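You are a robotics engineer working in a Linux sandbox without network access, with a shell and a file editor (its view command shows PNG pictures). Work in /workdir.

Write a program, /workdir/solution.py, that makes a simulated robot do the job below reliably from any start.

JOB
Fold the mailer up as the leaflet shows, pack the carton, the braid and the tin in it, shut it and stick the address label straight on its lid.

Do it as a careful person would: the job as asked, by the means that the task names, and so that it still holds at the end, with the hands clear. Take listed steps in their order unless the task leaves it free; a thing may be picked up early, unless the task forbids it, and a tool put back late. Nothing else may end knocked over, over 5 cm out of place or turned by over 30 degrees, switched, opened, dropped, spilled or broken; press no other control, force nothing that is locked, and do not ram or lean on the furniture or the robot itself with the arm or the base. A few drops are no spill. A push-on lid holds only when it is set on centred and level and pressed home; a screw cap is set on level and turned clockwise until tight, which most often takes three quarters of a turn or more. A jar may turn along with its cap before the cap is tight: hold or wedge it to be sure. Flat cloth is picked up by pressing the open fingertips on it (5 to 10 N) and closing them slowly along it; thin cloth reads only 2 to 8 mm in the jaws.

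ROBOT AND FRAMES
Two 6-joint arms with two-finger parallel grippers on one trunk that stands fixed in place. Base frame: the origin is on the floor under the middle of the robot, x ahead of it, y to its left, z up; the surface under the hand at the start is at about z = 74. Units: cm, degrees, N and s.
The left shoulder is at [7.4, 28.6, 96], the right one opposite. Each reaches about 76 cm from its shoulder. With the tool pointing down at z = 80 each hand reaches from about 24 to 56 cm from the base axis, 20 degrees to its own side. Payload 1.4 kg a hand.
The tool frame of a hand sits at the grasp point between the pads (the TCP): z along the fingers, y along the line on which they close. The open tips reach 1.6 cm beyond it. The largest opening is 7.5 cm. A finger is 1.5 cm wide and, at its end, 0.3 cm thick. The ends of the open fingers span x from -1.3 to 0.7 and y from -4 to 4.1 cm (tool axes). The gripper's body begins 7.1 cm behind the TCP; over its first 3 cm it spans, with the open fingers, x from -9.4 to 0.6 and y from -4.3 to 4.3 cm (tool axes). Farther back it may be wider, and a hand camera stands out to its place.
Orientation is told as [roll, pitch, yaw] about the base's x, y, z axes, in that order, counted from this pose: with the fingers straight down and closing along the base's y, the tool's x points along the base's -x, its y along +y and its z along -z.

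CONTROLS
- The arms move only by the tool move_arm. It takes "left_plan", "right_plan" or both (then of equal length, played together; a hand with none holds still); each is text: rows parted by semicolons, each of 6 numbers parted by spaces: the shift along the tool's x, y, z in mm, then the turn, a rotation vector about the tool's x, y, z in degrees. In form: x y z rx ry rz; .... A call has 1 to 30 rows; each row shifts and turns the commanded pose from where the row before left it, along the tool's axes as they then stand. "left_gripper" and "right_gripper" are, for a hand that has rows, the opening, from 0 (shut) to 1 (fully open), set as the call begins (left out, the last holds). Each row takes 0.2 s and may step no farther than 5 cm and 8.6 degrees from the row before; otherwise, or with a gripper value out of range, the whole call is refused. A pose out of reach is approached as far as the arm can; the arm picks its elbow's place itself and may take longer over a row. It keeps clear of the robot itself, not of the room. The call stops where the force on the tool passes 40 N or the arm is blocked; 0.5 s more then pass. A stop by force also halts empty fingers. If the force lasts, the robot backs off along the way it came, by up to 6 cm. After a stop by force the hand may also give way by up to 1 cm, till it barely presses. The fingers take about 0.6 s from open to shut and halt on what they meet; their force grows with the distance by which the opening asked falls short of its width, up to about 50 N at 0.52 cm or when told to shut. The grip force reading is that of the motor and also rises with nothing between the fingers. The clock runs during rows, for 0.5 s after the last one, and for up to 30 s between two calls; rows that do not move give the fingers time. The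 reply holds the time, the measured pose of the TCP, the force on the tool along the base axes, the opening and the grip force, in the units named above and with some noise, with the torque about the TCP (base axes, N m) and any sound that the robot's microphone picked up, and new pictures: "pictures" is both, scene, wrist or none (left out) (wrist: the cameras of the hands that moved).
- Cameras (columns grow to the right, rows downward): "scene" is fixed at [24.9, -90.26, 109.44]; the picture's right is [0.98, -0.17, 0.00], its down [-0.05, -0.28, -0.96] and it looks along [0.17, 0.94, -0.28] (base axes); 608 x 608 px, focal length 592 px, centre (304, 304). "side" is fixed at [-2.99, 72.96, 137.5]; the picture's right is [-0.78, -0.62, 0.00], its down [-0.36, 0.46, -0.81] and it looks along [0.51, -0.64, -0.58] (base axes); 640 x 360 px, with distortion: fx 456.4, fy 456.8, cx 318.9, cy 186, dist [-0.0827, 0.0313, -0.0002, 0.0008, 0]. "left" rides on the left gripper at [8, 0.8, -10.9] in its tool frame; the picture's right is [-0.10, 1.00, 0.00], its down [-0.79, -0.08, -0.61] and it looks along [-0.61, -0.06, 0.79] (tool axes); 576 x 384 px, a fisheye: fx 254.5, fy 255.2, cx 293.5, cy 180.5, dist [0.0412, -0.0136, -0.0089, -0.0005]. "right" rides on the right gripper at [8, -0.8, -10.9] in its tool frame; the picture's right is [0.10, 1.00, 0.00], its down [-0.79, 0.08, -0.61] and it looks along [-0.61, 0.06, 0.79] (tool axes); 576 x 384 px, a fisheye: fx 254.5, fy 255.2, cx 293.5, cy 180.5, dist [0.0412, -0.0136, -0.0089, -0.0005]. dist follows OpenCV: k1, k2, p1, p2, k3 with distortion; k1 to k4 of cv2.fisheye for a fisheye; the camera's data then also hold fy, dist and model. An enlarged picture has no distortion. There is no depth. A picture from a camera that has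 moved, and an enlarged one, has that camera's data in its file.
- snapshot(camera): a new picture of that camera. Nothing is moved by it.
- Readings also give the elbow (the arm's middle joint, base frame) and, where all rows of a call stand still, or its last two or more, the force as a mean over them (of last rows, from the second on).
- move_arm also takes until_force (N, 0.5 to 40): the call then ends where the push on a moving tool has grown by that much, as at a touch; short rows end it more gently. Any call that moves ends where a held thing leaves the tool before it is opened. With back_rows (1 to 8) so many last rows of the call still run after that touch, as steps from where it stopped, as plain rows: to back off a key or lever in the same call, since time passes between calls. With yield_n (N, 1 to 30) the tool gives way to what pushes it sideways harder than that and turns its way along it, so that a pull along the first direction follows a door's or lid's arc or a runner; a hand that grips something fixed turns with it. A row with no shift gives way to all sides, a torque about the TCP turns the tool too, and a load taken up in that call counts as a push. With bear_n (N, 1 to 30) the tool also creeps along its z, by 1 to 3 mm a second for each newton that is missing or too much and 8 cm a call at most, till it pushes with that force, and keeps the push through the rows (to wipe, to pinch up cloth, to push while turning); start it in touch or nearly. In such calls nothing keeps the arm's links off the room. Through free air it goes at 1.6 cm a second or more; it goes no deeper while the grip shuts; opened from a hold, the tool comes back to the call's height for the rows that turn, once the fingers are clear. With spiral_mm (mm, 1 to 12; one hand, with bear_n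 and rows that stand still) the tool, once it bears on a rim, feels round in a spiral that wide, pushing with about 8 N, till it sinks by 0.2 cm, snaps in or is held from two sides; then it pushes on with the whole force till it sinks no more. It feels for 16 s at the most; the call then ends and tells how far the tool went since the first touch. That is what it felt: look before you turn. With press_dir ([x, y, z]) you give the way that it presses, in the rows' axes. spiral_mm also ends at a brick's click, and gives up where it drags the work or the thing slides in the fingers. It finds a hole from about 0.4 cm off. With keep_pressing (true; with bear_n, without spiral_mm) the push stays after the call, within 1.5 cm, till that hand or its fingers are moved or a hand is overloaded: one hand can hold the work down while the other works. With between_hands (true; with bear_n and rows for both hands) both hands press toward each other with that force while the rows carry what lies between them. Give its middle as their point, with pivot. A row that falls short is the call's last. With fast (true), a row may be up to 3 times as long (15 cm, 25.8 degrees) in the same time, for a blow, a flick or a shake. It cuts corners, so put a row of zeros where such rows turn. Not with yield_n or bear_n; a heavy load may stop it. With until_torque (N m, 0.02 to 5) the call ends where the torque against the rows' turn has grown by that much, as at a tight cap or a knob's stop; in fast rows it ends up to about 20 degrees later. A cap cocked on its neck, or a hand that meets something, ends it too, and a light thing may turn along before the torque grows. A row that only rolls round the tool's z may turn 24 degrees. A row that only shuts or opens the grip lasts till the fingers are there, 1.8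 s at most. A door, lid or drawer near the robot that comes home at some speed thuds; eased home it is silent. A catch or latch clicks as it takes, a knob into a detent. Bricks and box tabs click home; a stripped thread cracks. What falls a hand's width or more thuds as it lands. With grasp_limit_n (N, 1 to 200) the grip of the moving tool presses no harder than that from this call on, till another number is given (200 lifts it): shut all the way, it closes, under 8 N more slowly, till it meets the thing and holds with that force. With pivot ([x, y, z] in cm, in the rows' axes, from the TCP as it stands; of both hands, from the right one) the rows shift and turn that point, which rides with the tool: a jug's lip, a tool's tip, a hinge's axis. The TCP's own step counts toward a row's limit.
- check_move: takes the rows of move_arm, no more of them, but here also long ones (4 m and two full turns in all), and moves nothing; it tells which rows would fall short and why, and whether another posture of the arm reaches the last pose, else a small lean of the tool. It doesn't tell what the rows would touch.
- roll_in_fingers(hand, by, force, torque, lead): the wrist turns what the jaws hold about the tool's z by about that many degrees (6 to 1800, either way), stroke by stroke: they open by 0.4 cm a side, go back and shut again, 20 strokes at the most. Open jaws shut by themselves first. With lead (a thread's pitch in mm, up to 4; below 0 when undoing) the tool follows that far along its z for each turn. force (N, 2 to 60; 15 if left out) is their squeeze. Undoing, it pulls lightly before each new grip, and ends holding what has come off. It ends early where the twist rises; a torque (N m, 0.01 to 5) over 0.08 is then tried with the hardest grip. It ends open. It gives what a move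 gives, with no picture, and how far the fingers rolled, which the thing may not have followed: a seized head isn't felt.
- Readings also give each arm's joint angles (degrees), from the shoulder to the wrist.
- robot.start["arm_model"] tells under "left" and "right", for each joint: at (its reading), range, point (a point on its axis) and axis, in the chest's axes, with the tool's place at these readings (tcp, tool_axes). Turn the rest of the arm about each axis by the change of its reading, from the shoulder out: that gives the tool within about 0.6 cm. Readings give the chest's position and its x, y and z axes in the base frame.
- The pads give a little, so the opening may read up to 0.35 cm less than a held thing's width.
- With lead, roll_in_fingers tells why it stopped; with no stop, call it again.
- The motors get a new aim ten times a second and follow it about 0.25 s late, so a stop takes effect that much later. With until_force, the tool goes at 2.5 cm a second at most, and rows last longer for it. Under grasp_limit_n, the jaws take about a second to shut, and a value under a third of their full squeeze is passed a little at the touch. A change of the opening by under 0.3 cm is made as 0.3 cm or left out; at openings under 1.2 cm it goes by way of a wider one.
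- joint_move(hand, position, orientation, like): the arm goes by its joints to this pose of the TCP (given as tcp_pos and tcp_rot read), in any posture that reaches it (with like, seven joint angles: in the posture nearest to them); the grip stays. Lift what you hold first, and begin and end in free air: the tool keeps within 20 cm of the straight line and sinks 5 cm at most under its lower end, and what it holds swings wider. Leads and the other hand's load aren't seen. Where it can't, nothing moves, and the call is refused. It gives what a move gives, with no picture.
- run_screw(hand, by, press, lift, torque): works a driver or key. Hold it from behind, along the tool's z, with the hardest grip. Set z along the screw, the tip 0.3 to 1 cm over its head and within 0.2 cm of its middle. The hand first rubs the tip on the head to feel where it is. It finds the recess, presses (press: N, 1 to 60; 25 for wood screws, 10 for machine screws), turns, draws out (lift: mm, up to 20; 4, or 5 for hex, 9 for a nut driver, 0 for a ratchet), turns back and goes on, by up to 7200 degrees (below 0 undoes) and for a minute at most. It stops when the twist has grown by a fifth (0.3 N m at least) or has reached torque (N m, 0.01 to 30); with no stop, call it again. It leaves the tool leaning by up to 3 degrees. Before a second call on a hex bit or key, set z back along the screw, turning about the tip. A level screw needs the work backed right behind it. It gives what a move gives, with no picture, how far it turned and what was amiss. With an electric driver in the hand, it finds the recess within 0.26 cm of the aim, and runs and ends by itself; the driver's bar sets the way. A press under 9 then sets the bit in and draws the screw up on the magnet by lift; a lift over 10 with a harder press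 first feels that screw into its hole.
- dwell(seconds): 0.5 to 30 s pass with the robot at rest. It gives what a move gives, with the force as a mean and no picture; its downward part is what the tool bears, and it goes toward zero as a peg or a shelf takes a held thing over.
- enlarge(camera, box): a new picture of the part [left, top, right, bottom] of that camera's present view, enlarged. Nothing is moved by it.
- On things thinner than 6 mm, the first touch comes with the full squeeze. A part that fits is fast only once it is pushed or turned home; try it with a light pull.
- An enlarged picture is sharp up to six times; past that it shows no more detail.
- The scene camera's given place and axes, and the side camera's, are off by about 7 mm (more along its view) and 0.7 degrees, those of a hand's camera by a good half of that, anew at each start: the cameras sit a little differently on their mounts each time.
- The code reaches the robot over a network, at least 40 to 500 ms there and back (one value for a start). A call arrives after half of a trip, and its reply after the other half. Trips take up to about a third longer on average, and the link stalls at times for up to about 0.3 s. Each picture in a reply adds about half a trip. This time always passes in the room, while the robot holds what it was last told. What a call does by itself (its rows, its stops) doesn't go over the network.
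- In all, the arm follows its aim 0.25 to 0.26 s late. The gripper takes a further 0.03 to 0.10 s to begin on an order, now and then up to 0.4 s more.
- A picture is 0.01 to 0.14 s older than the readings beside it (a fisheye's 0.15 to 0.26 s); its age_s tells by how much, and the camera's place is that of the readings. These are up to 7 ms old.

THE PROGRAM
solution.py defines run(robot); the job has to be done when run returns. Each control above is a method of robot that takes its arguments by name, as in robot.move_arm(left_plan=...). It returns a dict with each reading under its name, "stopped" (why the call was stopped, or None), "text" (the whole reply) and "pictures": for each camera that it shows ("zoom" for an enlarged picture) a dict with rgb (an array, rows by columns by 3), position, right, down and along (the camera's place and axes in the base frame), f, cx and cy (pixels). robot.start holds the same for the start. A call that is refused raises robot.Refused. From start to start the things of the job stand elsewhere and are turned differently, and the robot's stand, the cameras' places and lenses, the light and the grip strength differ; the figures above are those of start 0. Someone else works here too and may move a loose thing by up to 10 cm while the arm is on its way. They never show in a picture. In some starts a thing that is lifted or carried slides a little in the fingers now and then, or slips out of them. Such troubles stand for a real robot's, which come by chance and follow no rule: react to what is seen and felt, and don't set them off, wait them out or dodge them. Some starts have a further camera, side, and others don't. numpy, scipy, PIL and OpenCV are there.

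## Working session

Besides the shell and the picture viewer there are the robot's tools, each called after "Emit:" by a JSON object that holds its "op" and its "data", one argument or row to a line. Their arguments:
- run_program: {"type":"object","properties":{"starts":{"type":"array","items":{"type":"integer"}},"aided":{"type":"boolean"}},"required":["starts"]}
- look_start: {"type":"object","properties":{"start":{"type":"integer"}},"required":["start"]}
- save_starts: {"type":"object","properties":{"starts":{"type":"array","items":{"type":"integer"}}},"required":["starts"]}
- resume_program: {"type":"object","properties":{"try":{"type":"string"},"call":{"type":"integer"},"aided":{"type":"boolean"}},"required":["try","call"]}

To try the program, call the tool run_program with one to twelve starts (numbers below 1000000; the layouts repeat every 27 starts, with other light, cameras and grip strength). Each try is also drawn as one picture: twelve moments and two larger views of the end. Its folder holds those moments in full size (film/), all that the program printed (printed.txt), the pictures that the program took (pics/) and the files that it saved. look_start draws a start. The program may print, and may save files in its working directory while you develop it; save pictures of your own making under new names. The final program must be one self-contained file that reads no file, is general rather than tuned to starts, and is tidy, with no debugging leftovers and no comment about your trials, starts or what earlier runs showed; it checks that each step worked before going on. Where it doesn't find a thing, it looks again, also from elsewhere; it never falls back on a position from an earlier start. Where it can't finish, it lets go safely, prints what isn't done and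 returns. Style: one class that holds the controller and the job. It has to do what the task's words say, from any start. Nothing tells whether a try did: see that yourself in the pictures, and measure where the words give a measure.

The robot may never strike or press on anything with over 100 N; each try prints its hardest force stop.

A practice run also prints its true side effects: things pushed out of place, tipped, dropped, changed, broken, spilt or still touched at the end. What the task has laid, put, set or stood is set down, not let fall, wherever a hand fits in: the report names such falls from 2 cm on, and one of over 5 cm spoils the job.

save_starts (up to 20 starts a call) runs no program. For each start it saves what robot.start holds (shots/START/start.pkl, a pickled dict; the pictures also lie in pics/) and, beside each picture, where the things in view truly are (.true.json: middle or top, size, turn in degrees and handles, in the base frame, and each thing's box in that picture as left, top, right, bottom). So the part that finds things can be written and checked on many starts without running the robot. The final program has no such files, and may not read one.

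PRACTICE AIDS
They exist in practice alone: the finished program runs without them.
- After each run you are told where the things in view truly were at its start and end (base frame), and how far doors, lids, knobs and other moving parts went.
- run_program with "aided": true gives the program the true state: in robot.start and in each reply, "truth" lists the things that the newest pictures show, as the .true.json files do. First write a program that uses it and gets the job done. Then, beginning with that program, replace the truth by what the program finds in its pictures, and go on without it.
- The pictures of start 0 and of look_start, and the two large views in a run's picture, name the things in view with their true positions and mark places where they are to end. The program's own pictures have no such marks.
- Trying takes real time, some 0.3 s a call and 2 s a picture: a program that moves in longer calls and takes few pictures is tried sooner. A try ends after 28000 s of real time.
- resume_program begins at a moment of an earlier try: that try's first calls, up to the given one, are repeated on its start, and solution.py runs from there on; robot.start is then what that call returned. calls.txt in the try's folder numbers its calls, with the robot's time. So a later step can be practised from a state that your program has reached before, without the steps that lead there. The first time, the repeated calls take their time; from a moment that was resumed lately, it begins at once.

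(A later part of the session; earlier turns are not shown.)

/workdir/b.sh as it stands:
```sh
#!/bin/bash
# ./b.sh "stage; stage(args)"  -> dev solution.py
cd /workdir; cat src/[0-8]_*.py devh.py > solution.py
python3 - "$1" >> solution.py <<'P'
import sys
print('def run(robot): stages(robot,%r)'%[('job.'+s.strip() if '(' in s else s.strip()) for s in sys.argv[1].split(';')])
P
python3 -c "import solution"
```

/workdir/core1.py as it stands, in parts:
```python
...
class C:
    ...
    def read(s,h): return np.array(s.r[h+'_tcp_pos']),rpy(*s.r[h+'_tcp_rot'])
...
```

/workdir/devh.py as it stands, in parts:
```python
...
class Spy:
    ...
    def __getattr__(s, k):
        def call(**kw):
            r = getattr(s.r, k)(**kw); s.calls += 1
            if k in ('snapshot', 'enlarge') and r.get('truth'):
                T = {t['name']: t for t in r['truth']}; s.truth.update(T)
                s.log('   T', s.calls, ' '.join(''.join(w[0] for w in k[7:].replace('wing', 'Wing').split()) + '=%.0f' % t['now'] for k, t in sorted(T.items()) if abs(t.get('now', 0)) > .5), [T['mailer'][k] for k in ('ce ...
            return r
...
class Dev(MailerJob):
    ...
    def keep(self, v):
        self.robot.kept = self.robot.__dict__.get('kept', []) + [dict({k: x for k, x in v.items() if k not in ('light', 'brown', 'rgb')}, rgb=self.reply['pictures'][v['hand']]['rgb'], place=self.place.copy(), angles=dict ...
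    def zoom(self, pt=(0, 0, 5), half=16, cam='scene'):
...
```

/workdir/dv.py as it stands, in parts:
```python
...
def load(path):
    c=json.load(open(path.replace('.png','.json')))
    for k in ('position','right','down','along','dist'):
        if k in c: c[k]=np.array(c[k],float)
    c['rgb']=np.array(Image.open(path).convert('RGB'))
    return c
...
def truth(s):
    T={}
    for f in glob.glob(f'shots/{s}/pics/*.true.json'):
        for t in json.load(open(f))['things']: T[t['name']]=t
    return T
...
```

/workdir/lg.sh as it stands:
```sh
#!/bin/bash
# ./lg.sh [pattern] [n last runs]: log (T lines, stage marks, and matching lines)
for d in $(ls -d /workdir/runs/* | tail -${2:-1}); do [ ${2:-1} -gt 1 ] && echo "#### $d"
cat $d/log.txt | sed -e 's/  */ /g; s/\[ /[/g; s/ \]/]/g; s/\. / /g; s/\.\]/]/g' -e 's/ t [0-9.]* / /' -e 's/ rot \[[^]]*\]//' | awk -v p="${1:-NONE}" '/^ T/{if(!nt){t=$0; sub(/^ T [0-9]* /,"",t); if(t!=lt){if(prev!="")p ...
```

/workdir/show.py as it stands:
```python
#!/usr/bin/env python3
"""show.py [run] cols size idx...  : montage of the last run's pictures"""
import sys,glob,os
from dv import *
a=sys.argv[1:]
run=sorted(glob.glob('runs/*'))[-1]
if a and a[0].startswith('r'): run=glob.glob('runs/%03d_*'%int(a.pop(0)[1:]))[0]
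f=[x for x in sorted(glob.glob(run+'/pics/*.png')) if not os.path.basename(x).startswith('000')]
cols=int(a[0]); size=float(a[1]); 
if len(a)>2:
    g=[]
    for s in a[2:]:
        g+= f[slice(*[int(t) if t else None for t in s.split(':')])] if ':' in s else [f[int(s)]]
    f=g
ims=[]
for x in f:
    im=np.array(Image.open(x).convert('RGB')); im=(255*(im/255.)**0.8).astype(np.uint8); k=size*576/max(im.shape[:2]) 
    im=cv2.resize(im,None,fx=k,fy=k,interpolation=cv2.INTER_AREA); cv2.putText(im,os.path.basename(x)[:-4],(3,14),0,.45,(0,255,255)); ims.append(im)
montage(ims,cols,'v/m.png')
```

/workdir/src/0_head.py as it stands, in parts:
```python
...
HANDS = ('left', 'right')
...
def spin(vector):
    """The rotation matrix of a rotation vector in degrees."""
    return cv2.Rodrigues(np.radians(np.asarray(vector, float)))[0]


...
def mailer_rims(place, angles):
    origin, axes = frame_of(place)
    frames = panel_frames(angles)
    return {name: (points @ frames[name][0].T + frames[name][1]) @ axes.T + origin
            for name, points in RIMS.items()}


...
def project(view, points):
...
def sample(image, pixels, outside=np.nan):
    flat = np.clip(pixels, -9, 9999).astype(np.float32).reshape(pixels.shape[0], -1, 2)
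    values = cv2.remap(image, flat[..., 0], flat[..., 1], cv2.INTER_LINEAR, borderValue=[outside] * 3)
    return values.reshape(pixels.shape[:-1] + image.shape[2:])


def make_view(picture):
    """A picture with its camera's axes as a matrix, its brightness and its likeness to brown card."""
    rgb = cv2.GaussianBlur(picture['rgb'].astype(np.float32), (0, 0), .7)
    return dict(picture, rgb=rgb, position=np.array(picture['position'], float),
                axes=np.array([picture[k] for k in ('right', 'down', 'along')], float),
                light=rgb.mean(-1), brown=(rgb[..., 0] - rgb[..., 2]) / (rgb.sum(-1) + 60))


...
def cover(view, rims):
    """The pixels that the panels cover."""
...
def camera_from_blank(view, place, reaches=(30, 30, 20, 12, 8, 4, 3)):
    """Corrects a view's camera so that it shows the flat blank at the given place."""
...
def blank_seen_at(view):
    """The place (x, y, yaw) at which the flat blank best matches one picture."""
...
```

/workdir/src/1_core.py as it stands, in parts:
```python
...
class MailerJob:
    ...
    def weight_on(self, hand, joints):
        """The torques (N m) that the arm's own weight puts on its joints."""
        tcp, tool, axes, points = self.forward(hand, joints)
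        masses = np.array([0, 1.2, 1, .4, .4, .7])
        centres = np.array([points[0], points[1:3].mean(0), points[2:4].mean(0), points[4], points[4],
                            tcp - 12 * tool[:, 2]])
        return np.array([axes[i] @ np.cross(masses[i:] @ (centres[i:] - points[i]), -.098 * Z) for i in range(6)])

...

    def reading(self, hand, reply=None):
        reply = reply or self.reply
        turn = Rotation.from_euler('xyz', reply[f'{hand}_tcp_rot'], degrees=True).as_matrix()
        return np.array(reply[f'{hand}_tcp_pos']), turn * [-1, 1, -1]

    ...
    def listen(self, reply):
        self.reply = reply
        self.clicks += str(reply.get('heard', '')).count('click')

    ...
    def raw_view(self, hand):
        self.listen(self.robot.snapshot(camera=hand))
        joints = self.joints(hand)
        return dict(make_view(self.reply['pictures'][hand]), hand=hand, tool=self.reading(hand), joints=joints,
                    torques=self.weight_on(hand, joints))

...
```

Emit:
{"op": "run_program", "data": {
  "starts": [0,2,4,21,22,14],
  "aided": true
}}

```text
start 0: the program ran to its end; ended at 4 s after 4 calls; force stops 0; side effects: none; picture: runs/044_start0/film.png
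truly, at the start (base frame, cm): mailer middle [38.9, 1.0, 74.1], turned -22.0 degrees; carton middle [37.7, -37.2, 75.2], turned -42.0 degrees; mailer inside top [39.0, 1.4, 74.3], turned -22.0 degrees; braid middle [43.5, -31.4, 75.2], turned -49.0 degrees; tin middle [49.3, -25.4, 75.2], turned -37.0 degrees; address label middle [40.3, 43.1, 81.5], turned -97.0 degrees; mailer left outer wall middle [26.8, 5.8, 74.1], turned to -0.0 degrees (shut 90.0, open 0.0); order tray middle [43.5, -31.4, 74.6], turned -45.0 degrees; mailer left wall top middle [23.1, 7.3, 74.1], turned to -0.0 degrees (shut 90.0, open 0.0); mailer left front ear middle [25.2, -2.8, 74.1], turned to -0.0 degrees (shut 90.0, open 0.0); mailer right front ear middle [46.1, -11.2, 74.1], turned to -0.0 degrees (shut 90.0, open 0.0); mailer front wall middle [35.6, -7.1, 74.1], turned to 0.0 degrees (shut 90.0, open 0.0); mailer left inner wall middle [19.5, 8.7, 74.1], turned to -0.0 degrees (shut 90.0, open 0.0); mailer left back ear middle [31.6, 13.2, 74.1], turned to 0.0 degrees (shut 90.0, open 0.0); mailer back wall middle [42.1, 9.2, 74.1], turned to -0.0 degrees (shut 90.0, open 0.0); mailer right outer wall middle [50.9, -3.8, 74.1], turned to -0.0 degrees (shut 90.0, open 0.0)
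truly, at the end (base frame, cm): mailer middle [38.9, 1.0, 74.1], turned -22.0 degrees; carton middle [37.7, -37.2, 75.2], turned -42.0 degrees; mailer inside top [39.0, 1.4, 74.3], turned -22.0 degrees; braid middle [43.5, -31.4, 75.2], turned -49.0 degrees; tin middle [49.3, -25.4, 75.2], turned -37.0 degrees; address label middle [40.3, 43.1, 81.5], turned -97.0 degrees; mailer left back ear middle [31.6, 13.2, 74.1], turned to 0.0 degrees (shut 90.0, open 0.0); mailer left outer wall middle [26.8, 5.8, 74.1], turned to -0.0 degrees (shut 90.0, open 0.0); mailer front wall middle [35.6, -7.1, 74.1], turned to 0.0 degrees (shut 90.0, open 0.0); mailer left wall top middle [23.1, 7.3, 74.1], turned to -0.0 degrees (shut 90.0, open 0.0); mailer left lid wing middle [35.1, 21.2, 74.1], turned to 0.0 degrees (shut 90.0, open 0.0); mailer left inner wall middle [19.5, 8.7, 74.1], turned to -0.0 degrees (shut 90.0, open 0.0); mailer left front ear middle [25.2, -2.8, 74.1], turned to -0.0 degrees (shut 90.0, open 0.0); mailer back wall middle [42.1, 9.2, 74.1], turned to -0.0 degrees (shut 90.0, open 0.0); mailer right front ear middle [46.1, -11.2, 74.1], turned to -0.0 degrees (shut 90.0, open 0.0); mailer lid middle [45.3, 17.3, 74.1], turned to -0.0 degrees (shut 90.0, open 0.0)
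truly, parts that move: mailer left outer wall turns from 90 (shut) to 0 (open) degrees: -0 at the start, -0 to -0 on the way, -0 at the end; mailer left wall top turns from 90 (shut) to 0 (open) degrees: -0 at the start, -0 to -0 on the way, -0 at the end; mailer left front ear turns from 90 (shut) to 0 (open) degrees: -0 at the start, -0 to -0 on the way, -0 at the end; mailer right front ear turns from 90 (shut) to 0 (open) degrees: -0 at the start, -0 to -0 on the way, -0 at the end; mailer front wall turns from 90 (shut) to 0 (open) degrees: 0 at the start, 0 to 0 on the way, 0 at the end; mailer left inner wall turns from 90 (shut) to 0 (open) degrees: -0 at the start, -0 to -0 on the way, -0 at the end; mailer left back ear turns from 90 (shut) to 0 (open) degrees: 0 at the start, 0 to 0 on the way, 0 at the end; mailer back wall turns from 90 (shut) to 0 (open) degrees: -0 at the start, -0 to -0 on the way, -0 at the end

start 2: the program ran to its end; ended at 6 s after 4 calls; force stops 0; side effects: none; picture: runs/044_start2/film.png
truly, at the start (base frame, cm): mailer middle [39.3, 2.9, 74.1], turned -25.0 degrees; carton middle [33.9, -24.0, 75.2], turned -113.0 degrees; mailer inside top [39.5, 3.2, 74.3], turned -25.0 degrees; braid middle [41.3, -27.5, 75.2], turned -120.0 degrees; tin middle [48.8, -31.1, 75.2], turned -108.0 degrees; address label middle [38.7, 43.0, 81.5], turned -68.0 degrees; mailer left outer wall middle [27.6, 8.4, 74.1], turned to -0.0 degrees (shut 90.0, open 0.0); mailer left wall top middle [24.0, 10.2, 74.1], turned to 0.0 degrees (shut 90.0, open 0.0); mailer left inner wall middle [20.4, 11.8, 74.1], turned to 0.0 degrees (shut 90.0, open 0.0); mailer left front ear middle [25.4, -0.1, 74.1], turned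 to -0.0 degrees (shut 90.0, open 0.0); mailer left back ear middle [32.8, 15.5, 74.1], turned to 0.0 degrees (shut 90.0, open 0.0); mailer front wall middle [35.5, -5.0, 74.1], turned to 0.0 degrees (shut 90.0, open 0.0); mailer back wall middle [43.1, 10.8, 74.1], turned to -0.0 degrees (shut 90.0, open 0.0); mailer left lid wing middle [36.9, 23.2, 74.1], turned to 0.0 degrees (shut 90.0, open 0.0); mailer lid middle [46.8, 18.6, 74.1], turned to -0.0 degrees (shut 90.0, open 0.0); order tray middle [41.3, -27.5, 74.6], turned -116.0 degrees
truly, at the end (base frame, cm): mailer middle [39.3, 2.9, 74.1], turned -25.0 degrees; carton middle [33.9, -24.0, 75.2], turned -113.0 degrees; mailer inside top [39.5, 3.2, 74.3], turned -25.0 degrees; braid middle [41.3, -27.5, 75.2], turned -120.0 degrees; tin middle [48.8, -31.1, 75.2], turned -108.0 degrees; address label middle [38.7, 43.0, 81.5], turned -68.0 degrees; mailer left back ear middle [32.8, 15.5, 74.1], turned to 0.0 degrees (shut 90.0, open 0.0); mailer left outer wall middle [27.6, 8.4, 74.1], turned to -0.0 degrees (shut 90.0, open 0.0); mailer left wall top middle [24.0, 10.2, 74.1], turned to 0.0 degrees (shut 90.0, open 0.0); mailer front wall middle [35.5, -5.0, 74.1], turned to 0.0 degrees (shut 90.0, open 0.0); mailer left inner wall middle [20.4, 11.8, 74.1], turned to 0.0 degrees (shut 90.0, open 0.0); mailer left front ear middle [25.4, -0.1, 74.1], turned to -0.0 degrees (shut 90.0, open 0.0); mailer left lid wing middle [36.9, 23.2, 74.1], turned to 0.0 degrees (shut 90.0, open 0.0); mailer back wall middle [43.1, 10.8, 74.1], turned to -0.0 degrees (shut 90.0, open 0.0); mailer right front ear middle [45.8, -9.8, 74.1], turned to -0.0 degrees (shut 90.0, open 0.0); mailer lid middle [46.8, 18.6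, 74.1], turned to -0.0 degrees (shut 90.0, open 0.0)
truly, parts that move: mailer left outer wall turns from 90 (shut) to 0 (open) degrees: -0 at the start, -0 to -0 on the way, -0 at the end; mailer left wall top turns from 90 (shut) to 0 (open) degrees: 0 at the start, 0 to 0 on the way, 0 at the end; mailer left inner wall turns from 90 (shut) to 0 (open) degrees: 0 at the start, 0 to 0 on the way, 0 at the end; mailer left front ear turns from 90 (shut) to 0 (open) degrees: -0 at the start, -0 to -0 on the way, -0 at the end; mailer left back ear turns from 90 (shut) to 0 (open) degrees: 0 at the start, 0 to 0 on the way, 0 at the end; mailer front wall turns from 90 (shut) to 0 (open) degrees: 0 at the start, 0 to 0 on the way, 0 at the end; mailer back wall turns from 90 (shut) to 0 (open) degrees: -0 at the start, -0 to -0 on the way, -0 at the end; mailer left lid wing turns from 90 (shut) to 0 (open) degrees: 0 at the start, 0 to 0 on the way, 0 at the end

start 4: the program ran to its end; ended at 5 s after 4 calls; force stops 0; side effects: none; picture: runs/044_start4/film.png
truly, at the start (base frame, cm): mailer middle [48.9, 12.1, 74.1], turned -124.0 degrees; carton middle [45.9, -29.4, 75.2], turned -97.0 degrees; mailer inside top [49.3, 11.9, 74.3], turned -124.0 degrees; braid middle [54.0, -30.8, 75.2], turned -104.0 degrees; tin middle [62.2, -32.2, 75.2], turned -92.0 degrees; address label middle [43.3, 39.3, 81.5], turned -79.0 degrees; mailer right front ear middle [35.5, 7.5, 74.1], turned to -0.0 degrees (shut 90.0, open 0.0); mailer front wall middle [41.6, 17.0, 74.1], turned to 0.0 degrees (shut 90.0, open 0.0); mailer right outer wall middle [41.7, 1.3, 74.1], turned to -0.0 degrees (shut 90.0, open 0.0); mailer right wall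 top middle [39.5, -2.0, 74.1], turned to 0.0 degrees (shut 90.0, open 0.0); mailer right inner wall middle [37.4, -5.2, 74.1], turned to 0.0 degrees (shut 90.0, open 0.0); mailer left front ear middle [48.0, 26.3, 74.1], turned to -0.0 degrees (shut 90.0, open 0.0); mailer right back ear middle [49.9, -2.0, 74.1], turned to 0.0 degrees (shut 90.0, open 0.0); mailer back wall middle [56.3, 7.2, 74.1], turned to -0.0 degrees (shut 90.0, open 0.0); mailer left outer wall middle [56.1, 23.0, 74.1], turned to -0.0 degrees (shut 90.0, open 0.0); order tray middle [54.0, -30.8, 74.6], turned -100.0 degrees
truly, at the end (base frame, cm): mailer middle [48.9, 12.1, 74.1], turned -124.0 degrees; carton middle [45.9, -29.4, 75.2], turned -97.0 degrees; mailer inside top [49.3, 11.9, 74.3], turned -124.0 degrees; braid middle [54.0, -30.8, 75.2], turned -104.0 degrees; tin middle [62.2, -32.2, 75.2], turned -92.0 degrees; address label middle [43.3, 39.3, 81.5], turned -79.0 degrees; mailer right front ear middle [35.5, 7.5, 74.1], turned to -0.0 degrees (shut 90.0, open 0.0); mailer right inner wall middle [37.4, -5.2, 74.1], turned to 0.0 degrees (shut 90.0, open 0.0); mailer front wall middle [41.6, 17.0, 74.1], turned to 0.0 degrees (shut 90.0, open 0.0); mailer right wall top middle [39.5, -2.0, 74.1], turned to 0.0 degrees (shut 90.0, open 0.0); mailer right outer wall middle [41.7, 1.3, 74.1], turned to -0.0 degrees (shut 90.0, open 0.0); mailer left front ear middle [48.0, 26.3, 74.1], turned to -0.0 degrees (shut 90.0, open 0.0); mailer right back ear middle [49.9, -2.0, 74.1], turned to 0.0 degrees (shut 90.0, open 0.0); mailer back wall middle [56.3, 7.2, 74.1], turned to -0.0 degrees (shut 90.0, open 0.0); mailer right lid wing middle [57.3, -6.5, 74.1], turned to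 0.0 degrees (shut 90.0, open 0.0); mailer left outer wall middle [56.1, 23.0, 74.1], turned to -0.0 degrees (shut 90.0, open 0.0)
truly, parts that move: mailer right front ear turns from 90 (shut) to 0 (open) degrees: -0 at the start, -0 to -0 on the way, -0 at the end; mailer front wall turns from 90 (shut) to 0 (open) degrees: 0 at the start, 0 to 0 on the way, 0 at the end; mailer right outer wall turns from 90 (shut) to 0 (open) degrees: -0 at the start, -0 to -0 on the way, -0 at the end; mailer right wall top turns from 90 (shut) to 0 (open) degrees: 0 at the start, 0 to 0 on the way, 0 at the end; mailer right inner wall turns from 90 (shut) to 0 (open) degrees: 0 at the start, 0 to 0 on the way, 0 at the end; mailer left front ear turns from 90 (shut) to 0 (open) degrees: -0 at the start, -0 to -0 on the way, -0 at the end; mailer right back ear turns from 90 (shut) to 0 (open) degrees: 0 at the start, 0 to 0 on the way, 0 at the end; mailer back wall turns from 90 (shut) to 0 (open) degrees: -0 at the start, -0 to -0 on the way, -0 at the end

start 21: the program ran to its end; ended at 2 s after 4 calls; force stops 0; side effects: none; picture: runs/044_start21/film.png
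truly, at the start (base frame, cm): mailer middle [32.2, 7.2, 74.1], turned -104.0 degrees; carton middle [32.1, -26.1, 75.2], turned -85.0 degrees; mailer inside top [32.6, 7.1, 74.3], turned -104.0 degrees; braid middle [40.3, -25.9, 75.2], turned -92.0 degrees; tin middle [48.6, -25.6, 75.2], turned -80.0 degrees; address label middle [36.6, 43.3, 81.5], turned -115.0 degrees; mailer front wall middle [23.6, 9.3, 74.1], turned to 0.0 degrees (shut 90.0, open 0.0); mailer left outer wall middle [35.3, 19.8, 74.1], turned to -0.0 degrees (shut 90.0, open 0.0); mailer left front ear middle [26.5, 20.2, 74.1], turned to -0.0 degrees (shut 90.0, open 0.0); mailer back wall middle [40.7, 5.1, 74.1], turned to -0.0 degrees (shut 90.0, open 0.0); mailer left wall top middle [36.2, 23.7, 74.1], turned to 0.0 degrees (shut 90.0, open 0.0); mailer left back ear middle [43.3, 16.1, 74.1], turned to 0.0 degrees (shut 90.0, open 0.0); mailer right inner wall middle [27.2, -13.1, 74.1], turned to 0.0 degrees (shut 90.0, open 0.0); mailer left inner wall middle [37.2, 27.5, 74.1], turned to 0.0 degrees (shut 90.0, open 0.0); mailer right wall top middle [28.1, -9.3, 74.1], turned to 0.0 degrees (shut 90.0, open 0.0); mailer right front ear middle [21.1, -1.7, 74.1], turned to -0.0 degrees (shut 90.0, open 0.0)
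truly, at the end (base frame, cm): mailer middle [32.2, 7.2, 74.1], turned -104.0 degrees; carton middle [32.1, -26.1, 75.2], turned -85.0 degrees; mailer inside top [32.6, 7.1, 74.3], turned -104.0 degrees; braid middle [40.3, -25.9, 75.2], turned -92.0 degrees; tin middle [48.6, -25.6, 75.2], turned -80.0 degrees; address label middle [36.6, 43.3, 81.5], turned -115.0 degrees; mailer right inner wall middle [27.2, -13.1, 74.1], turned to 0.0 degrees (shut 90.0, open 0.0); mailer right wall top middle [28.1, -9.3, 74.1], turned to 0.0 degrees (shut 90.0, open 0.0); mailer front wall middle [23.6, 9.3, 74.1], turned to 0.0 degrees (shut 90.0, open 0.0); mailer right outer wall middle [29.1, -5.4, 74.1], turned to -0.0 degrees (shut 90.0, open 0.0); mailer left front ear middle [26.5, 20.2, 74.1], turned to -0.0 degrees (shut 90.0, open 0.0); mailer left outer wall middle [35.3, 19.8, 74.1], turned to -0.0 degrees (shut 90.0, open 0.0); mailer right back ear middle [37.9, -5.8, 74.1], turned to 0.0 degrees (shut 90.0, open 0.0); mailer left wall top middle [36.2, 23.7, 74.1], turned to 0.0 degrees (shut 90.0, open 0.0); mailer back wall middle [40.7, 5.1, 74.1], turned to -0.0 degrees (shut 90.0, open 0.0); mailer left back ear middle [43.3, 16.1, 74.1], turned to 0.0 degrees (shut 90.0, open 0.0)
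truly, parts that move: mailer front wall turns from 90 (shut) to 0 (open) degrees: 0 at the start, 0 to 0 on the way, 0 at the end; mailer left outer wall turns from 90 (shut) to 0 (open) degrees: -0 at the start, -0 to -0 on the way, -0 at the end; mailer left front ear turns from 90 (shut) to 0 (open) degrees: -0 at the start, -0 to -0 on the way, -0 at the end; mailer back wall turns from 90 (shut) to 0 (open) degrees: -0 at the start, -0 to -0 on the way, -0 at the end; mailer left wall top turns from 90 (shut) to 0 (open) degrees: 0 at the start, 0 to 0 on the way, 0 at the end; mailer left back ear turns from 90 (shut) to 0 (open) degrees: 0 at the start, 0 to 0 on the way, 0 at the end; mailer right inner wall turns from 90 (shut) to 0 (open) degrees: 0 at the start, 0 to 0 on the way, 0 at the end; mailer left inner wall turns from 90 (shut) to 0 (open) degrees: 0 at the start, 0 to 0 on the way, 0 at the end

start 22: the program ran to its end; ended at 4 s after 4 calls; force stops 0; side effects: none; picture: runs/044_start22/film.png
truly, at the start (base frame, cm): mailer middle [42.3, -17.4, 74.1], turned -111.0 degrees; carton middle [45.1, -43.8, 75.2], turned -108.0 degrees; mailer inside top [42.7, -17.5, 74.3], turned -111.0 degrees; braid middle [52.8, -46.7, 75.2], turned -115.0 degrees; tin middle [60.5, -49.7, 75.2], turned -103.0 degrees; address label middle [44.3, 24.7, 81.5], turned -58.0 degrees; mailer left front ear middle [38.4, -3.7, 74.1], turned to -0.0 degrees (shut 90.0, open 0.0); mailer front wall middle [34.2, -14.2, 74.1], turned to -0.0 degrees (shut 90.0, open 0.0); mailer left outer wall middle [47.1, -5.3, 74.1], turned to -0.0 degrees (shut 90.0, open 0.0); mailer left wall top middle [48.6, -1.6, 74.1], turned to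 0.0 degrees (shut 90.0, open 0.0); mailer left inner wall middle [50.0, 2.0, 74.1], turned to 0.0 degrees (shut 90.0, open 0.0); mailer right front ear middle [30.2, -24.7, 74.1], turned to -0.0 degrees (shut 90.0, open 0.0); mailer right inner wall middle [34.7, -36.8, 74.1], turned to 0.0 degrees (shut 90.0, open 0.0); mailer left back ear middle [54.5, -10.1, 74.1], turned to 0.0 degrees (shut 90.0, open 0.0); mailer back wall middle [50.6, -20.6, 74.1], turned to -0.0 degrees (shut 90.0, open 0.0); mailer right outer wall middle [37.6, -29.5, 74.1], turned to -0.0 degrees (shut 90.0, open 0.0)
truly, at the end (base frame, cm): mailer middle [42.3, -17.4, 74.1], turned -111.0 degrees; carton middle [45.1, -43.8, 75.2], turned -108.0 degrees; mailer inside top [42.7, -17.5, 74.3], turned -111.0 degrees; braid middle [52.8, -46.7, 75.2], turned -115.0 degrees; tin middle [60.5, -49.7, 75.2], turned -103.0 degrees; address label middle [44.3, 24.7, 81.5], turned -58.0 degrees; mailer front wall middle [34.2, -14.2, 74.1], turned to -0.0 degrees (shut 90.0, open 0.0); mailer left front ear middle [38.4, -3.7, 74.1], turned to -0.0 degrees (shut 90.0, open 0.0); mailer right front ear middle [30.2, -24.7, 74.1], turned to -0.0 degrees (shut 90.0, open 0.0); label feeder middle [47.7, 26.9, 77.7], turned -58.0 degrees; mailer left outer wall middle [47.1, -5.3, 74.1], turned to -0.0 degrees (shut 90.0, open 0.0); mailer right outer wall middle [37.6, -29.5, 74.1], turned to -0.0 degrees (shut 90.0, open 0.0); mailer left wall top middle [48.6, -1.6, 74.1], turned to 0.0 degrees (shut 90.0, open 0.0); mailer right wall top middle [36.1, -33.2, 74.1], turned to 0.0 degrees (shut 90.0, open 0.0); mailer left inner wall middle [50.0, 2.0, 74.1], turned to 0.0 degrees (shut 90.0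, open 0.0); mailer back wall middle [50.6, -20.6, 74.1], turned to -0.0 degrees (shut 90.0, open 0.0)
truly, parts that move: mailer left front ear turns from 90 (shut) to 0 (open) degrees: -0 at the start, -0 to -0 on the way, -0 at the end; mailer front wall turns from 90 (shut) to 0 (open) degrees: -0 at the start, -0 to -0 on the way, -0 at the end; mailer left outer wall turns from 90 (shut) to 0 (open) degrees: -0 at the start, -0 to -0 on the way, -0 at the end; mailer left wall top turns from 90 (shut) to 0 (open) degrees: 0 at the start, 0 to 0 on the way, 0 at the end; mailer left inner wall turns from 90 (shut) to 0 (open) degrees: 0 at the start, 0 to 0 on the way, 0 at the end; mailer right front ear turns from 90 (shut) to 0 (open) degrees: -0 at the start, -0 to -0 on the way, -0 at the end; mailer right inner wall turns from 90 (shut) to 0 (open) degrees: 0 at the start, 0 to 0 on the way, 0 at the end; mailer left back ear turns from 90 (shut) to 0 (open) degrees: 0 at the start, 0 to 0 on the way, 0 at the end

start 14: the program ran to its end; ended at 5 s after 4 calls; force stops 0; side effects: none; picture: runs/044_start14/film.png
truly, at the start (base frame, cm): mailer middle [50.5, 2.5, 74.1], turned -32.0 degrees; carton middle [45.1, -41.5, 75.2], turned -22.0 degrees; mailer inside top [50.7, 2.8, 74.3], turned -32.0 degrees; braid middle [48.5, -34.0, 75.2], turned -29.0 degrees; tin middle [52.0, -26.5, 75.2], turned -17.0 degrees; address label middle [54.5, 37.3, 81.5], turned -85.0 degrees; order tray middle [48.5, -34.0, 74.6], turned -25.0 degrees; label feeder middle [58.5, 37.7, 77.7], turned -85.0 degrees; mailer left inner wall middle [32.9, 13.7, 74.1], turned to 0.0 degrees (shut 90.0, open 0.0); mailer left lid wing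 middle [50.6, 23.0, 74.1], turned to 0.0 degrees (shut 90.0, open 0.0); mailer left back ear middle [45.6, 15.9, 74.1], turned to 0.0 degrees (shut 90.0, open 0.0); mailer left wall top middle [36.2, 11.6, 74.1], turned to 0.0 degrees (shut 90.0, open 0.0); mailer left outer wall middle [39.5, 9.5, 74.1], turned to -0.0 degrees (shut 90.0, open 0.0)
truly, at the end (base frame, cm): mailer middle [50.5, 2.5, 74.1], turned -32.0 degrees; carton middle [45.1, -41.5, 75.2], turned -22.0 degrees; mailer inside top [50.7, 2.8, 74.3], turned -32.0 degrees; braid middle [48.5, -34.0, 75.2], turned -29.0 degrees; tin middle [52.0, -26.5, 75.2], turned -17.0 degrees; address label middle [54.5, 37.3, 81.5], turned -85.0 degrees; mailer left inner wall middle [32.9, 13.7, 74.1], turned to 0.0 degrees (shut 90.0, open 0.0); mailer left wall top middle [36.2, 11.6, 74.1], turned to 0.0 degrees (shut 90.0, open 0.0); mailer left outer wall middle [39.5, 9.5, 74.1], turned to -0.0 degrees (shut 90.0, open 0.0); mailer left front ear middle [36.3, 1.2, 74.1], turned to -0.0 degrees (shut 90.0, open 0.0); mailer left back ear middle [45.6, 15.9, 74.1], turned to 0.0 degrees (shut 90.0, open 0.0); mailer front wall middle [45.8, -4.9, 74.1], turned to 0.0 degrees (shut 90.0, open 0.0); mailer left lid wing middle [50.6, 23.0, 74.1], turned to 0.0 degrees (shut 90.0, open 0.0); mailer back wall middle [55.2, 10.0, 74.1], turned to -0.0 degrees (shut 90.0, open 0.0); mailer right front ear middle [55.4, -10.8, 74.1], turned to -0.0 degrees (shut 90.0, open 0.0); order tray middle [48.5, -34.0, 74.6], turned -25.0 degrees
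truly, parts that move: mailer left inner wall turns from 90 (shut) to 0 (open) degrees: 0 at the start, 0 to 0 on the way, 0 at the end; mailer left lid wing turns from 90 (shut) to 0 (open) degrees: 0 at the start, 0 to 0 on the way, 0 at the end; mailer left back ear turns from 90 (shut) to 0 (open) degrees: 0 at the start, 0 to 0 on the way, 0 at the end; mailer left wall top turns from 90 (shut) to 0 (open) degrees: 0 at the start, 0 to 0 on the way, 0 at the end; mailer left outer wall turns from 90 (shut) to 0 (open) degrees: -0 at the start, -0 to -0 on the way, -0 at the end; mailer left front ear turns from 90 (shut) to 0 (open) degrees: -0 at the start, -0 to -0 on the way, -0 at the end; mailer front wall turns from 90 (shut) to 0 (open) degrees: 0 at the start, 0 to 0 on the way, 0 at the end; mailer right front ear turns from 90 (shut) to 0 (open) degrees: -0 at the start, -0 to -0 on the way, -0 at the end
```

```bash
cd /workdir; ./lg.sh NONE 6
```

```text
#### /workdir/runs/044_start0
== look_around from call 0 real 0
2 r aim [13 30 25] err [0.03 -0.02 -0.06] F [-3 5 2] g 7.5 
 T 3 [[38.9, 1.0, 74.1], -22.0, 0]
ERR KeyError('left_tcp_rot') look_around:561 survey:518 raw_view:476 joints:372 reading:368
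== end at call 4 real 4
#### /workdir/runs/044_start14
== look_around from call 0 real 0
2 r aim [13 30 25] err [-0.17 0.09 0.08] F [2 -3 -2] g 7.5 
 T 3 [[50.5, 2.5, 74.1], -32.0, 0]
ERR KeyError('left_tcp_rot') look_around:561 survey:518 raw_view:476 joints:372 reading:368
== end at call 4 real 5
#### /workdir/runs/044_start2
== look_around from call 0 real 0
2 r aim [13 30 25] err [-0.09 -0.05 -0.1] F [-2 4 2] g 7.51 
 T 3 [[39.3, 2.9, 74.1], -25.0, 0]
ERR KeyError('left_tcp_rot') look_around:561 survey:518 raw_view:476 joints:372 reading:368
== end at call 4 real 5
#### /workdir/runs/044_start21
== look_around from call 0 real 0
2 r aim [13 30 25] err [0.06 0.01 0.01] F [4 -4 -2] g 7.49 
 T 3 [[32.2, 7.2, 74.1], -104.0, 0]
ERR KeyError('left_tcp_rot') look_around:561 survey:518 raw_view:476 joints:372 reading:368
== end at call 4 real 3
#### /workdir/runs/044_start22
== look_around from call 0 real 0
2 r aim [13 30 25] err [-0 -0.14 0.24] F [3 -4 -3] g 7.5 
 T 3 [[42.3, -17.4, 74.1], -111.0, 0]
ERR KeyError('left_tcp_rot') look_around:561 survey:518 raw_view:476 joints:372 reading:368
== end at call 4 real 5
#### /workdir/runs/044_start4
== look_around from call 0 real 0
2 r aim [13 30 25] err [-0.17 0.17 -0.09] F [-0 1 1] g 7.5 
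 T 3 [[48.9, 12.1, 74.1], -124.0, 0]
ERR KeyError('left_tcp_rot') look_around:561 survey:518 raw_view:476 joints:372 reading:368
== end at call 4 real 5
```

```bash
cd /workdir; python3 - <<'E'
import re
s=open('src/1_core.py').read()
s=s.replace("""        self.listen(self.robot.snapshot(camera=hand))
        joints = self.joints(hand)
        return dict(make_view(self.reply['pictures'][hand]), hand=hand, tool=self.reading(hand), joints=joints,
                    torques=self.weight_on(hand, joints))""","""        picture, joints = self.robot.snapshot(camera=hand)['pictures'][hand], self.joints(hand)
        return dict(make_view(picture), hand=hand, tool=self.reading(hand), joints=joints,
                    torques=self.weight_on(hand, joints))""")
s=s.replace("""    def reading(self, hand, reply=None):
        reply = reply or self.reply
        turn = Rotation.from_euler('xyz', reply[f'{hand}_tcp_rot'], degrees=True).as_matrix()
        return np.array(reply[f'{hand}_tcp_pos']), turn * [-1, 1, -1]""","""    def reading(self, hand):
        turn = Rotation.from_euler('xyz', self.reply[f'{hand}_tcp_rot'], degrees=True).as_matrix()
        return np.array(self.reply[f'{hand}_tcp_pos']), turn * [-1, 1, -1]""")
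open('src/1_core.py','w').write(s)
s=open('devh.py').read()
s=s.replace("r = getattr(s.r, k)(**kw); s.calls += 1","r = getattr(s.r, k)(**kw); s.calls += 1; s.last = r")
s=s.replace("rgb=self.reply['pictures'][v['hand']]['rgb']","rgb=self.robot.last['pictures'][v['hand']]['rgb']").replace("truth=self.reply.get('truth')","truth=self.robot.last.get('truth')")
open('devh.py','w').write(s)
E
./b.sh "look_around"
```

```text
(no output)
```

Emit:
{"op": "run_program", "data": {
  "starts": [2]
}}

```text
start 2: the program ran to its end; ended at 18 s after 11 calls; force stops 0; side effects: none; picture: runs/045_start2/film.png
truly, at the start (base frame, cm): mailer middle [39.3, 2.9, 74.1], turned -25.0 degrees; carton middle [33.9, -24.0, 75.2], turned -113.0 degrees; mailer inside top [39.5, 3.2, 74.3], turned -25.0 degrees; braid middle [41.3, -27.5, 75.2], turned -120.0 degrees; tin middle [48.8, -31.1, 75.2], turned -108.0 degrees; address label middle [38.7, 43.0, 81.5], turned -68.0 degrees; mailer left outer wall middle [27.6, 8.4, 74.1], turned to -0.0 degrees (shut 90.0, open 0.0); mailer left wall top middle [24.0, 10.2, 74.1], turned to 0.0 degrees (shut 90.0, open 0.0); mailer left inner wall middle [20.4, 11.8, 74.1], turned to 0.0 degrees (shut 90.0, open 0.0); mailer left front ear middle [25.4, -0.1, 74.1], turned to -0.0 degrees (shut 90.0, open 0.0); mailer left back ear middle [32.8, 15.5, 74.1], turned to 0.0 degrees (shut 90.0, open 0.0); mailer front wall middle [35.5, -5.0, 74.1], turned to 0.0 degrees (shut 90.0, open 0.0); mailer back wall middle [43.1, 10.8, 74.1], turned to -0.0 degrees (shut 90.0, open 0.0); mailer left lid wing middle [36.9, 23.2, 74.1], turned to 0.0 degrees (shut 90.0, open 0.0); mailer lid middle [46.8, 18.6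, 74.1], turned to -0.0 degrees (shut 90.0, open 0.0); order tray middle [41.3, -27.5, 74.6], turned -116.0 degrees
truly, at the end (base frame, cm): mailer middle [39.3, 2.9, 74.1], turned -25.0 degrees; carton middle [33.9, -24.0, 75.2], turned -113.0 degrees; mailer inside top [39.5, 3.2, 74.3], turned -25.0 degrees; braid middle [41.3, -27.5, 75.2], turned -120.0 degrees; tin middle [48.8, -31.1, 75.2], turned -108.0 degrees; address label middle [38.7, 43.0, 81.5], turned -68.0 degrees; mailer left lid wing middle [36.9, 23.2, 74.1], turned to 0.0 degrees (shut 90.0, open 0.0); order tray middle [41.3, -27.5, 74.6], turned -116.0 degrees; mailer left back ear middle [32.8, 15.5, 74.1], turned to 0.0 degrees (shut 90.0, open 0.0); mailer lid middle [46.8, 18.6, 74.1], turned to -0.0 degrees (shut 90.0, open 0.0); mailer back wall middle [43.1, 10.8, 74.1], turned to -0.0 degrees (shut 90.0, open 0.0); mailer left outer wall middle [27.6, 8.4, 74.1], turned to -0.0 degrees (shut 90.0, open 0.0); mailer tuck flap middle [50.3, 26.1, 74.1], turned to -0.0 degrees (shut 90.0, open 0.0); mailer left wall top middle [24.0, 10.2, 74.1], turned to 0.0 degrees (shut 90.0, open 0.0); mailer left inner wall middle [20.4, 11.8, 74.1], turned to 0.0 degrees (shut 90.0, open 0.0); mailer right front ear middle [45.8, -9.8, 74.1], turned to -0.0 degrees (shut 90.0, open 0.0)
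truly, parts that move: mailer left outer wall turns from 90 (shut) to 0 (open) degrees: -0 at the start, -0 to -0 on the way, -0 at the end; mailer left wall top turns from 90 (shut) to 0 (open) degrees: 0 at the start, 0 to 0 on the way, 0 at the end; mailer left inner wall turns from 90 (shut) to 0 (open) degrees: 0 at the start, 0 to 0 on the way, 0 at the end; mailer left front ear turns from 90 (shut) to 0 (open) degrees: -0 at the start, -0 to -0 on the way, -0 at the end; mailer left back ear turns from 90 (shut) to 0 (open) degrees: 0 at the start, 0 to 0 on the way, 0 at the end; mailer front wall turns from 90 (shut) to 0 (open) degrees: 0 at the start, 0 to 0 on the way, 0 at the end; mailer back wall turns from 90 (shut) to 0 (open) degrees: -0 at the start, -0 to -0 on the way, -0 at the end; mailer left lid wing turns from 90 (shut) to 0 (open) degrees: 0 at the start, 0 to 0 on the way, 0 at the end
```

```bash
cd /workdir; ./lg.sh . ; python3 show.py 3 .6
```

```text
== look_around from call 0 real 0
1 l aim [-11.84 29.03 25.24] err [-0.08 -0.12 0.07] F [-2 -2 -0] g 7.51 
1 r aim [22.52 32.85 24.56] err [-0.19 0.18 -0.01] F [1 -4 -3] g 7.51 
2 l aim [-13 30 25] err [0 -0.24 0.14] F [0 -1 -0] g 7.51 
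2 r aim [13 30 25] err [-0.03 0.01 -0.08] F [4 -4 -3] g 7.51 
5 l aim [-20 36 20] err [-0.11 -0.04 0.02] F [3 3 1] g 7.51 
5 r aim [20 36 20] err [0.28 -0.2 -0.11] F [-3 4 2] g 7.51 
8 l aim [-24 33 21] err [-0.06 0.17 0.07] F [-1 -5 -2] g 7.51 
8 r aim [24 33 21] err [-0 0.08 0.07] F [-0 1 1] g 7.51 
== cal 6 0.54 [-0.89 -0.19 -1.14 -0.48 0.09 1.63 0.04 -0.03 0.17 0.25 0.17 -0.02 0.05 0.18 0.42 0.46] [1.49 -0.76 -0.76 -3.27 1.26 2.45 0.48 0.03 -0.59 -0.33 0.23 0.13 0.05 0.18 0.41 0.46] [39.91 3.33 -24.45]
== end at call 11 real 18
```

View /workdir/v/m.png

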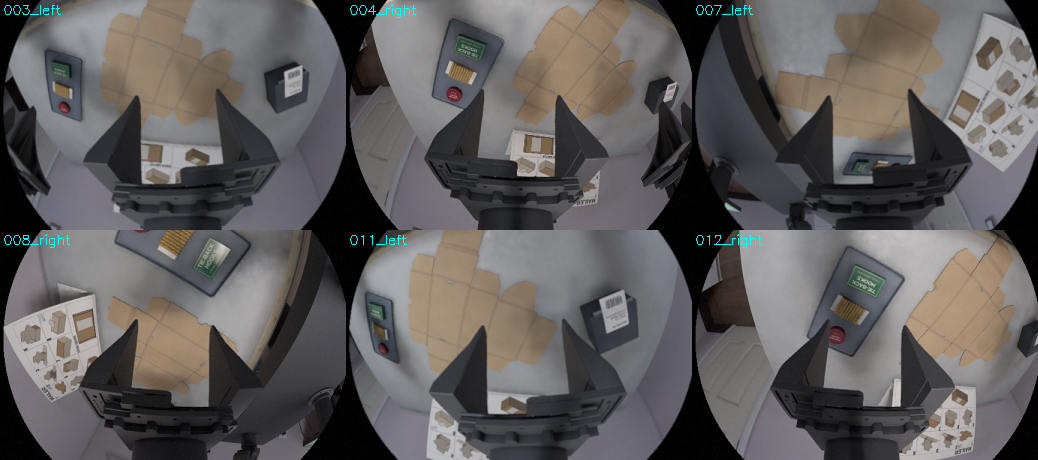

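```bash
cd /workdir; cat > t.py <<'E'
from dv import truth,montage
import pickle,time
exec(open('src/0_head.py').read())
np.set_printoptions(precision=2,suppress=True,linewidth=200)
for s in range(27):
    st=pickle.load(open(f'shots/{s}/start.pkl','rb')); T=truth(s); out=[]
    m=T['mailer']; l=T['address label']
    for h in HANDS:
        v=make_view(st['pictures'][h]); pl=blank_seen_at(v); ok=np.abs(pl-[*m['centre'][:2],m['yaw']]).max()<7
        w,k,n,fr=camera_from_blank(v,[*m['centre'][:2],m['yaw']])
        o=f'{h[0]} {int(ok)} n={n} {fr:.2f}'
        if n>60:
            rims=mailer_rims([*m['centre'][:2],m['yaw']],{}); cv=cover(w,rims).astype(np.uint8); ring=(cv2.dilate(cv,np.ones((25,25)))>cv2.dilate(cv,np.ones((7,7))))&(v['light']>.4*np.percentile(v['light'],85))
            tab=np.median(v['rgb'][ring],0); o+=f' tab={tab.mean():.0f} sh={np.percentile(v["light"][ring],8)/tab.mean():.2f}'
            def col(P):
                c=sample(v['rgb'],project(w,np.array(P)[:,None]))[:,0]; c=np.nanmedian(c,0)/tab; return '%.2f/%.2f'%(c.mean(),c[2]/c[0])
            if h=='right' and 'order tray' in T:
                t=T['order tray']; B=spin(Z*t['yaw']); o+=' tray '+col([np.array(t['centre'])+B@[a,b,0] for a in (-5.5,5.5) for b in (-10,-4,4,10)])
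            if h=='left':
                B=spin(Z*l['yaw']); o+=' feed '+col([np.array(l['centre'])+B@[a,b,0] for a in (-4.5,4.5) for b in (0,4,8)])
            o+=' card '+col([np.array(m['centre'])+spin(Z*m['yaw'])@[a,b,0] for a in (-5,0,5) for b in (-8,0,8,16)])
        out.append(o)
    print(s,' | '.join(out))
E
python3 t.py 2>/dev/null
```

```text
0 l 1 n=244 0.94 tab=182 sh=0.79 feed 0.42/1.18 card 0.73/0.66 | r 1 n=255 0.98 tab=177 sh=0.80 tray 0.53/1.26 card 0.78/0.65
1 l 1 n=220 0.91 tab=139 sh=0.62 feed 0.42/1.21 card 0.95/0.65 | r 1 n=233 0.91 tab=120 sh=0.48 card 1.01/0.66
2 l 1 n=253 0.97 tab=109 sh=0.83 feed 0.42/1.19 card 0.94/0.65 | r 1 n=257 0.98 tab=143 sh=0.77 tray 0.62/1.21 card 0.82/0.64
3 l 1 n=283 1.01 tab=160 sh=0.66 feed 0.37/1.16 card 0.96/0.67 | r 1 n=290 0.96 tab=147 sh=0.84 tray 0.50/1.23 card 0.96/0.66
4 l 1 n=235 1.04 tab=133 sh=0.71 feed 0.41/1.20 card 0.93/0.65 | r 1 n=263 0.84 tab=167 sh=0.51 tray 0.65/1.25 card 0.91/0.67
5 l 1 n=285 1.00 tab=128 sh=0.65 feed 0.35/1.13 card 0.91/0.64 | r 1 n=290 1.00 tab=134 sh=0.62 card 0.87/0.65
6 l 1 n=272 0.96 tab=135 sh=0.70 feed 0.39/1.19 card 0.82/0.64 | r 1 n=250 0.98 tab=112 sh=0.69 tray 0.41/1.25 card 0.79/0.63
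7 l 1 n=283 1.01 tab=137 sh=0.68 feed 0.42/1.18 card 0.89/0.67 | r 1 n=293 0.98 tab=160 sh=0.72 card 0.85/0.69
8 l 1 n=208 0.92 tab=136 sh=0.88 feed 0.39/1.21 card 0.91/0.65 | r 1 n=232 0.93 tab=143 sh=0.80 tray 0.55/1.27 card 0.91/0.66
9 l 1 n=312 1.00 tab=164 sh=0.57 feed 0.31/1.17 card 0.92/0.66 | r 1 n=290 1.00 tab=152 sh=0.67 tray 0.56/1.26 card 0.95/0.66
10 l 1 n=261 0.92 tab=171 sh=0.58 feed 0.38/1.18 card 0.92/0.67 | r 1 n=259 0.88 tab=146 sh=0.58 card 1.07/0.66
11 l 1 n=237 0.96 tab=155 sh=0.60 feed 0.27/1.16 card 0.92/0.66 | r 1 n=234 0.89 tab=159 sh=0.63 tray 0.68/1.23 card 0.96/0.66
12 l 1 n=275 0.99 tab=141 sh=0.71 feed 0.40/1.18 card 0.98/0.67 | r 1 n=244 0.97 tab=123 sh=0.72 card 1.03/0.69
13 l 1 n=210 0.99 tab=138 sh=0.51 feed 0.42/1.18 card 0.90/0.64 | r 1 n=302 0.99 tab=141 sh=0.72 card 0.89/0.64
14 l 1 n=207 0.99 tab=128 sh=0.66 feed 0.41/1.22 card 0.91/0.65 | r 1 n=190 0.81 tab=141 sh=0.46 tray 0.39/1.24 card 0.95/0.67
15 l 1 n=189 0.83 tab=153 sh=0.47 feed 0.40/1.20 card 0.94/0.67 | r 0 n=241 0.95 tab=152 sh=0.51 tray 0.63/1.25 card 0.97/0.66
16 l 1 n=263 0.98 tab=157 sh=0.60 feed 0.27/1.16 card 0.95/0.67 | r 1 n=285 0.92 tab=231 sh=0.81 tray 0.57/1.26 card 0.92/0.70
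17 l 1 n=227 0.93 tab=143 sh=0.39 feed 0.42/1.20 card 0.94/0.65 | r 1 n=210 0.94 tab=132 sh=0.58 tray 0.45/1.27 card 0.98/0.66
18 l 1 n=252 0.95 tab=158 sh=0.66 feed 0.41/1.19 card 0.90/0.66 | r 1 n=226 0.93 tab=185 sh=0.87 tray 0.63/1.26 card 0.91/0.66
19 l 1 n=256 1.00 tab=202 sh=0.63 feed 0.42/1.18 card 0.87/0.69 | r 1 n=241 0.96 tab=208 sh=0.46 card 1.01/0.70
20 l 1 n=198 0.89 tab=138 sh=0.77 feed 0.43/1.20 card 0.92/0.67 | r 1 n=206 0.81 tab=152 sh=0.51 tray 0.72/1.26 card 1.02/0.67
21 l 1 n=258 0.97 tab=109 sh=0.76 feed 0.38/1.17 card 1.03/0.65 | r 1 n=296 0.96 tab=131 sh=0.66 card 1.11/0.67
22 l 1 n=252 0.94 tab=151 sh=0.64 feed 0.38/1.16 card 0.58/0.75 | r 1 n=174 0.94 tab=164 sh=0.41 card 0.57/0.73
23 l 1 n=184 0.81 tab=132 sh=0.51 feed 0.41/1.21 card 0.94/0.66 | r 1 n=256 0.91 tab=130 sh=0.66 tray 0.57/1.21 card 0.89/0.64
24 l 1 n=198 0.97 tab=147 sh=0.49 feed 0.47/1.19 card 0.98/0.67 | r 1 n=263 0.99 tab=181 sh=0.75 tray 0.65/1.23 card 0.99/0.68
25 l 1 n=253 0.96 tab=129 sh=0.70 feed 0.40/1.24 card 0.63/0.65 | r 1 n=250 0.92 tab=125 sh=0.73 card 0.64/0.61
26 l 1 n=239 1.00 tab=118 sh=0.84 feed 0.38/1.18 card 0.92/0.67 | r 1 n=283 0.98 tab=110 sh=0.73 tray 0.51/1.31 card 0.95/0.67
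```

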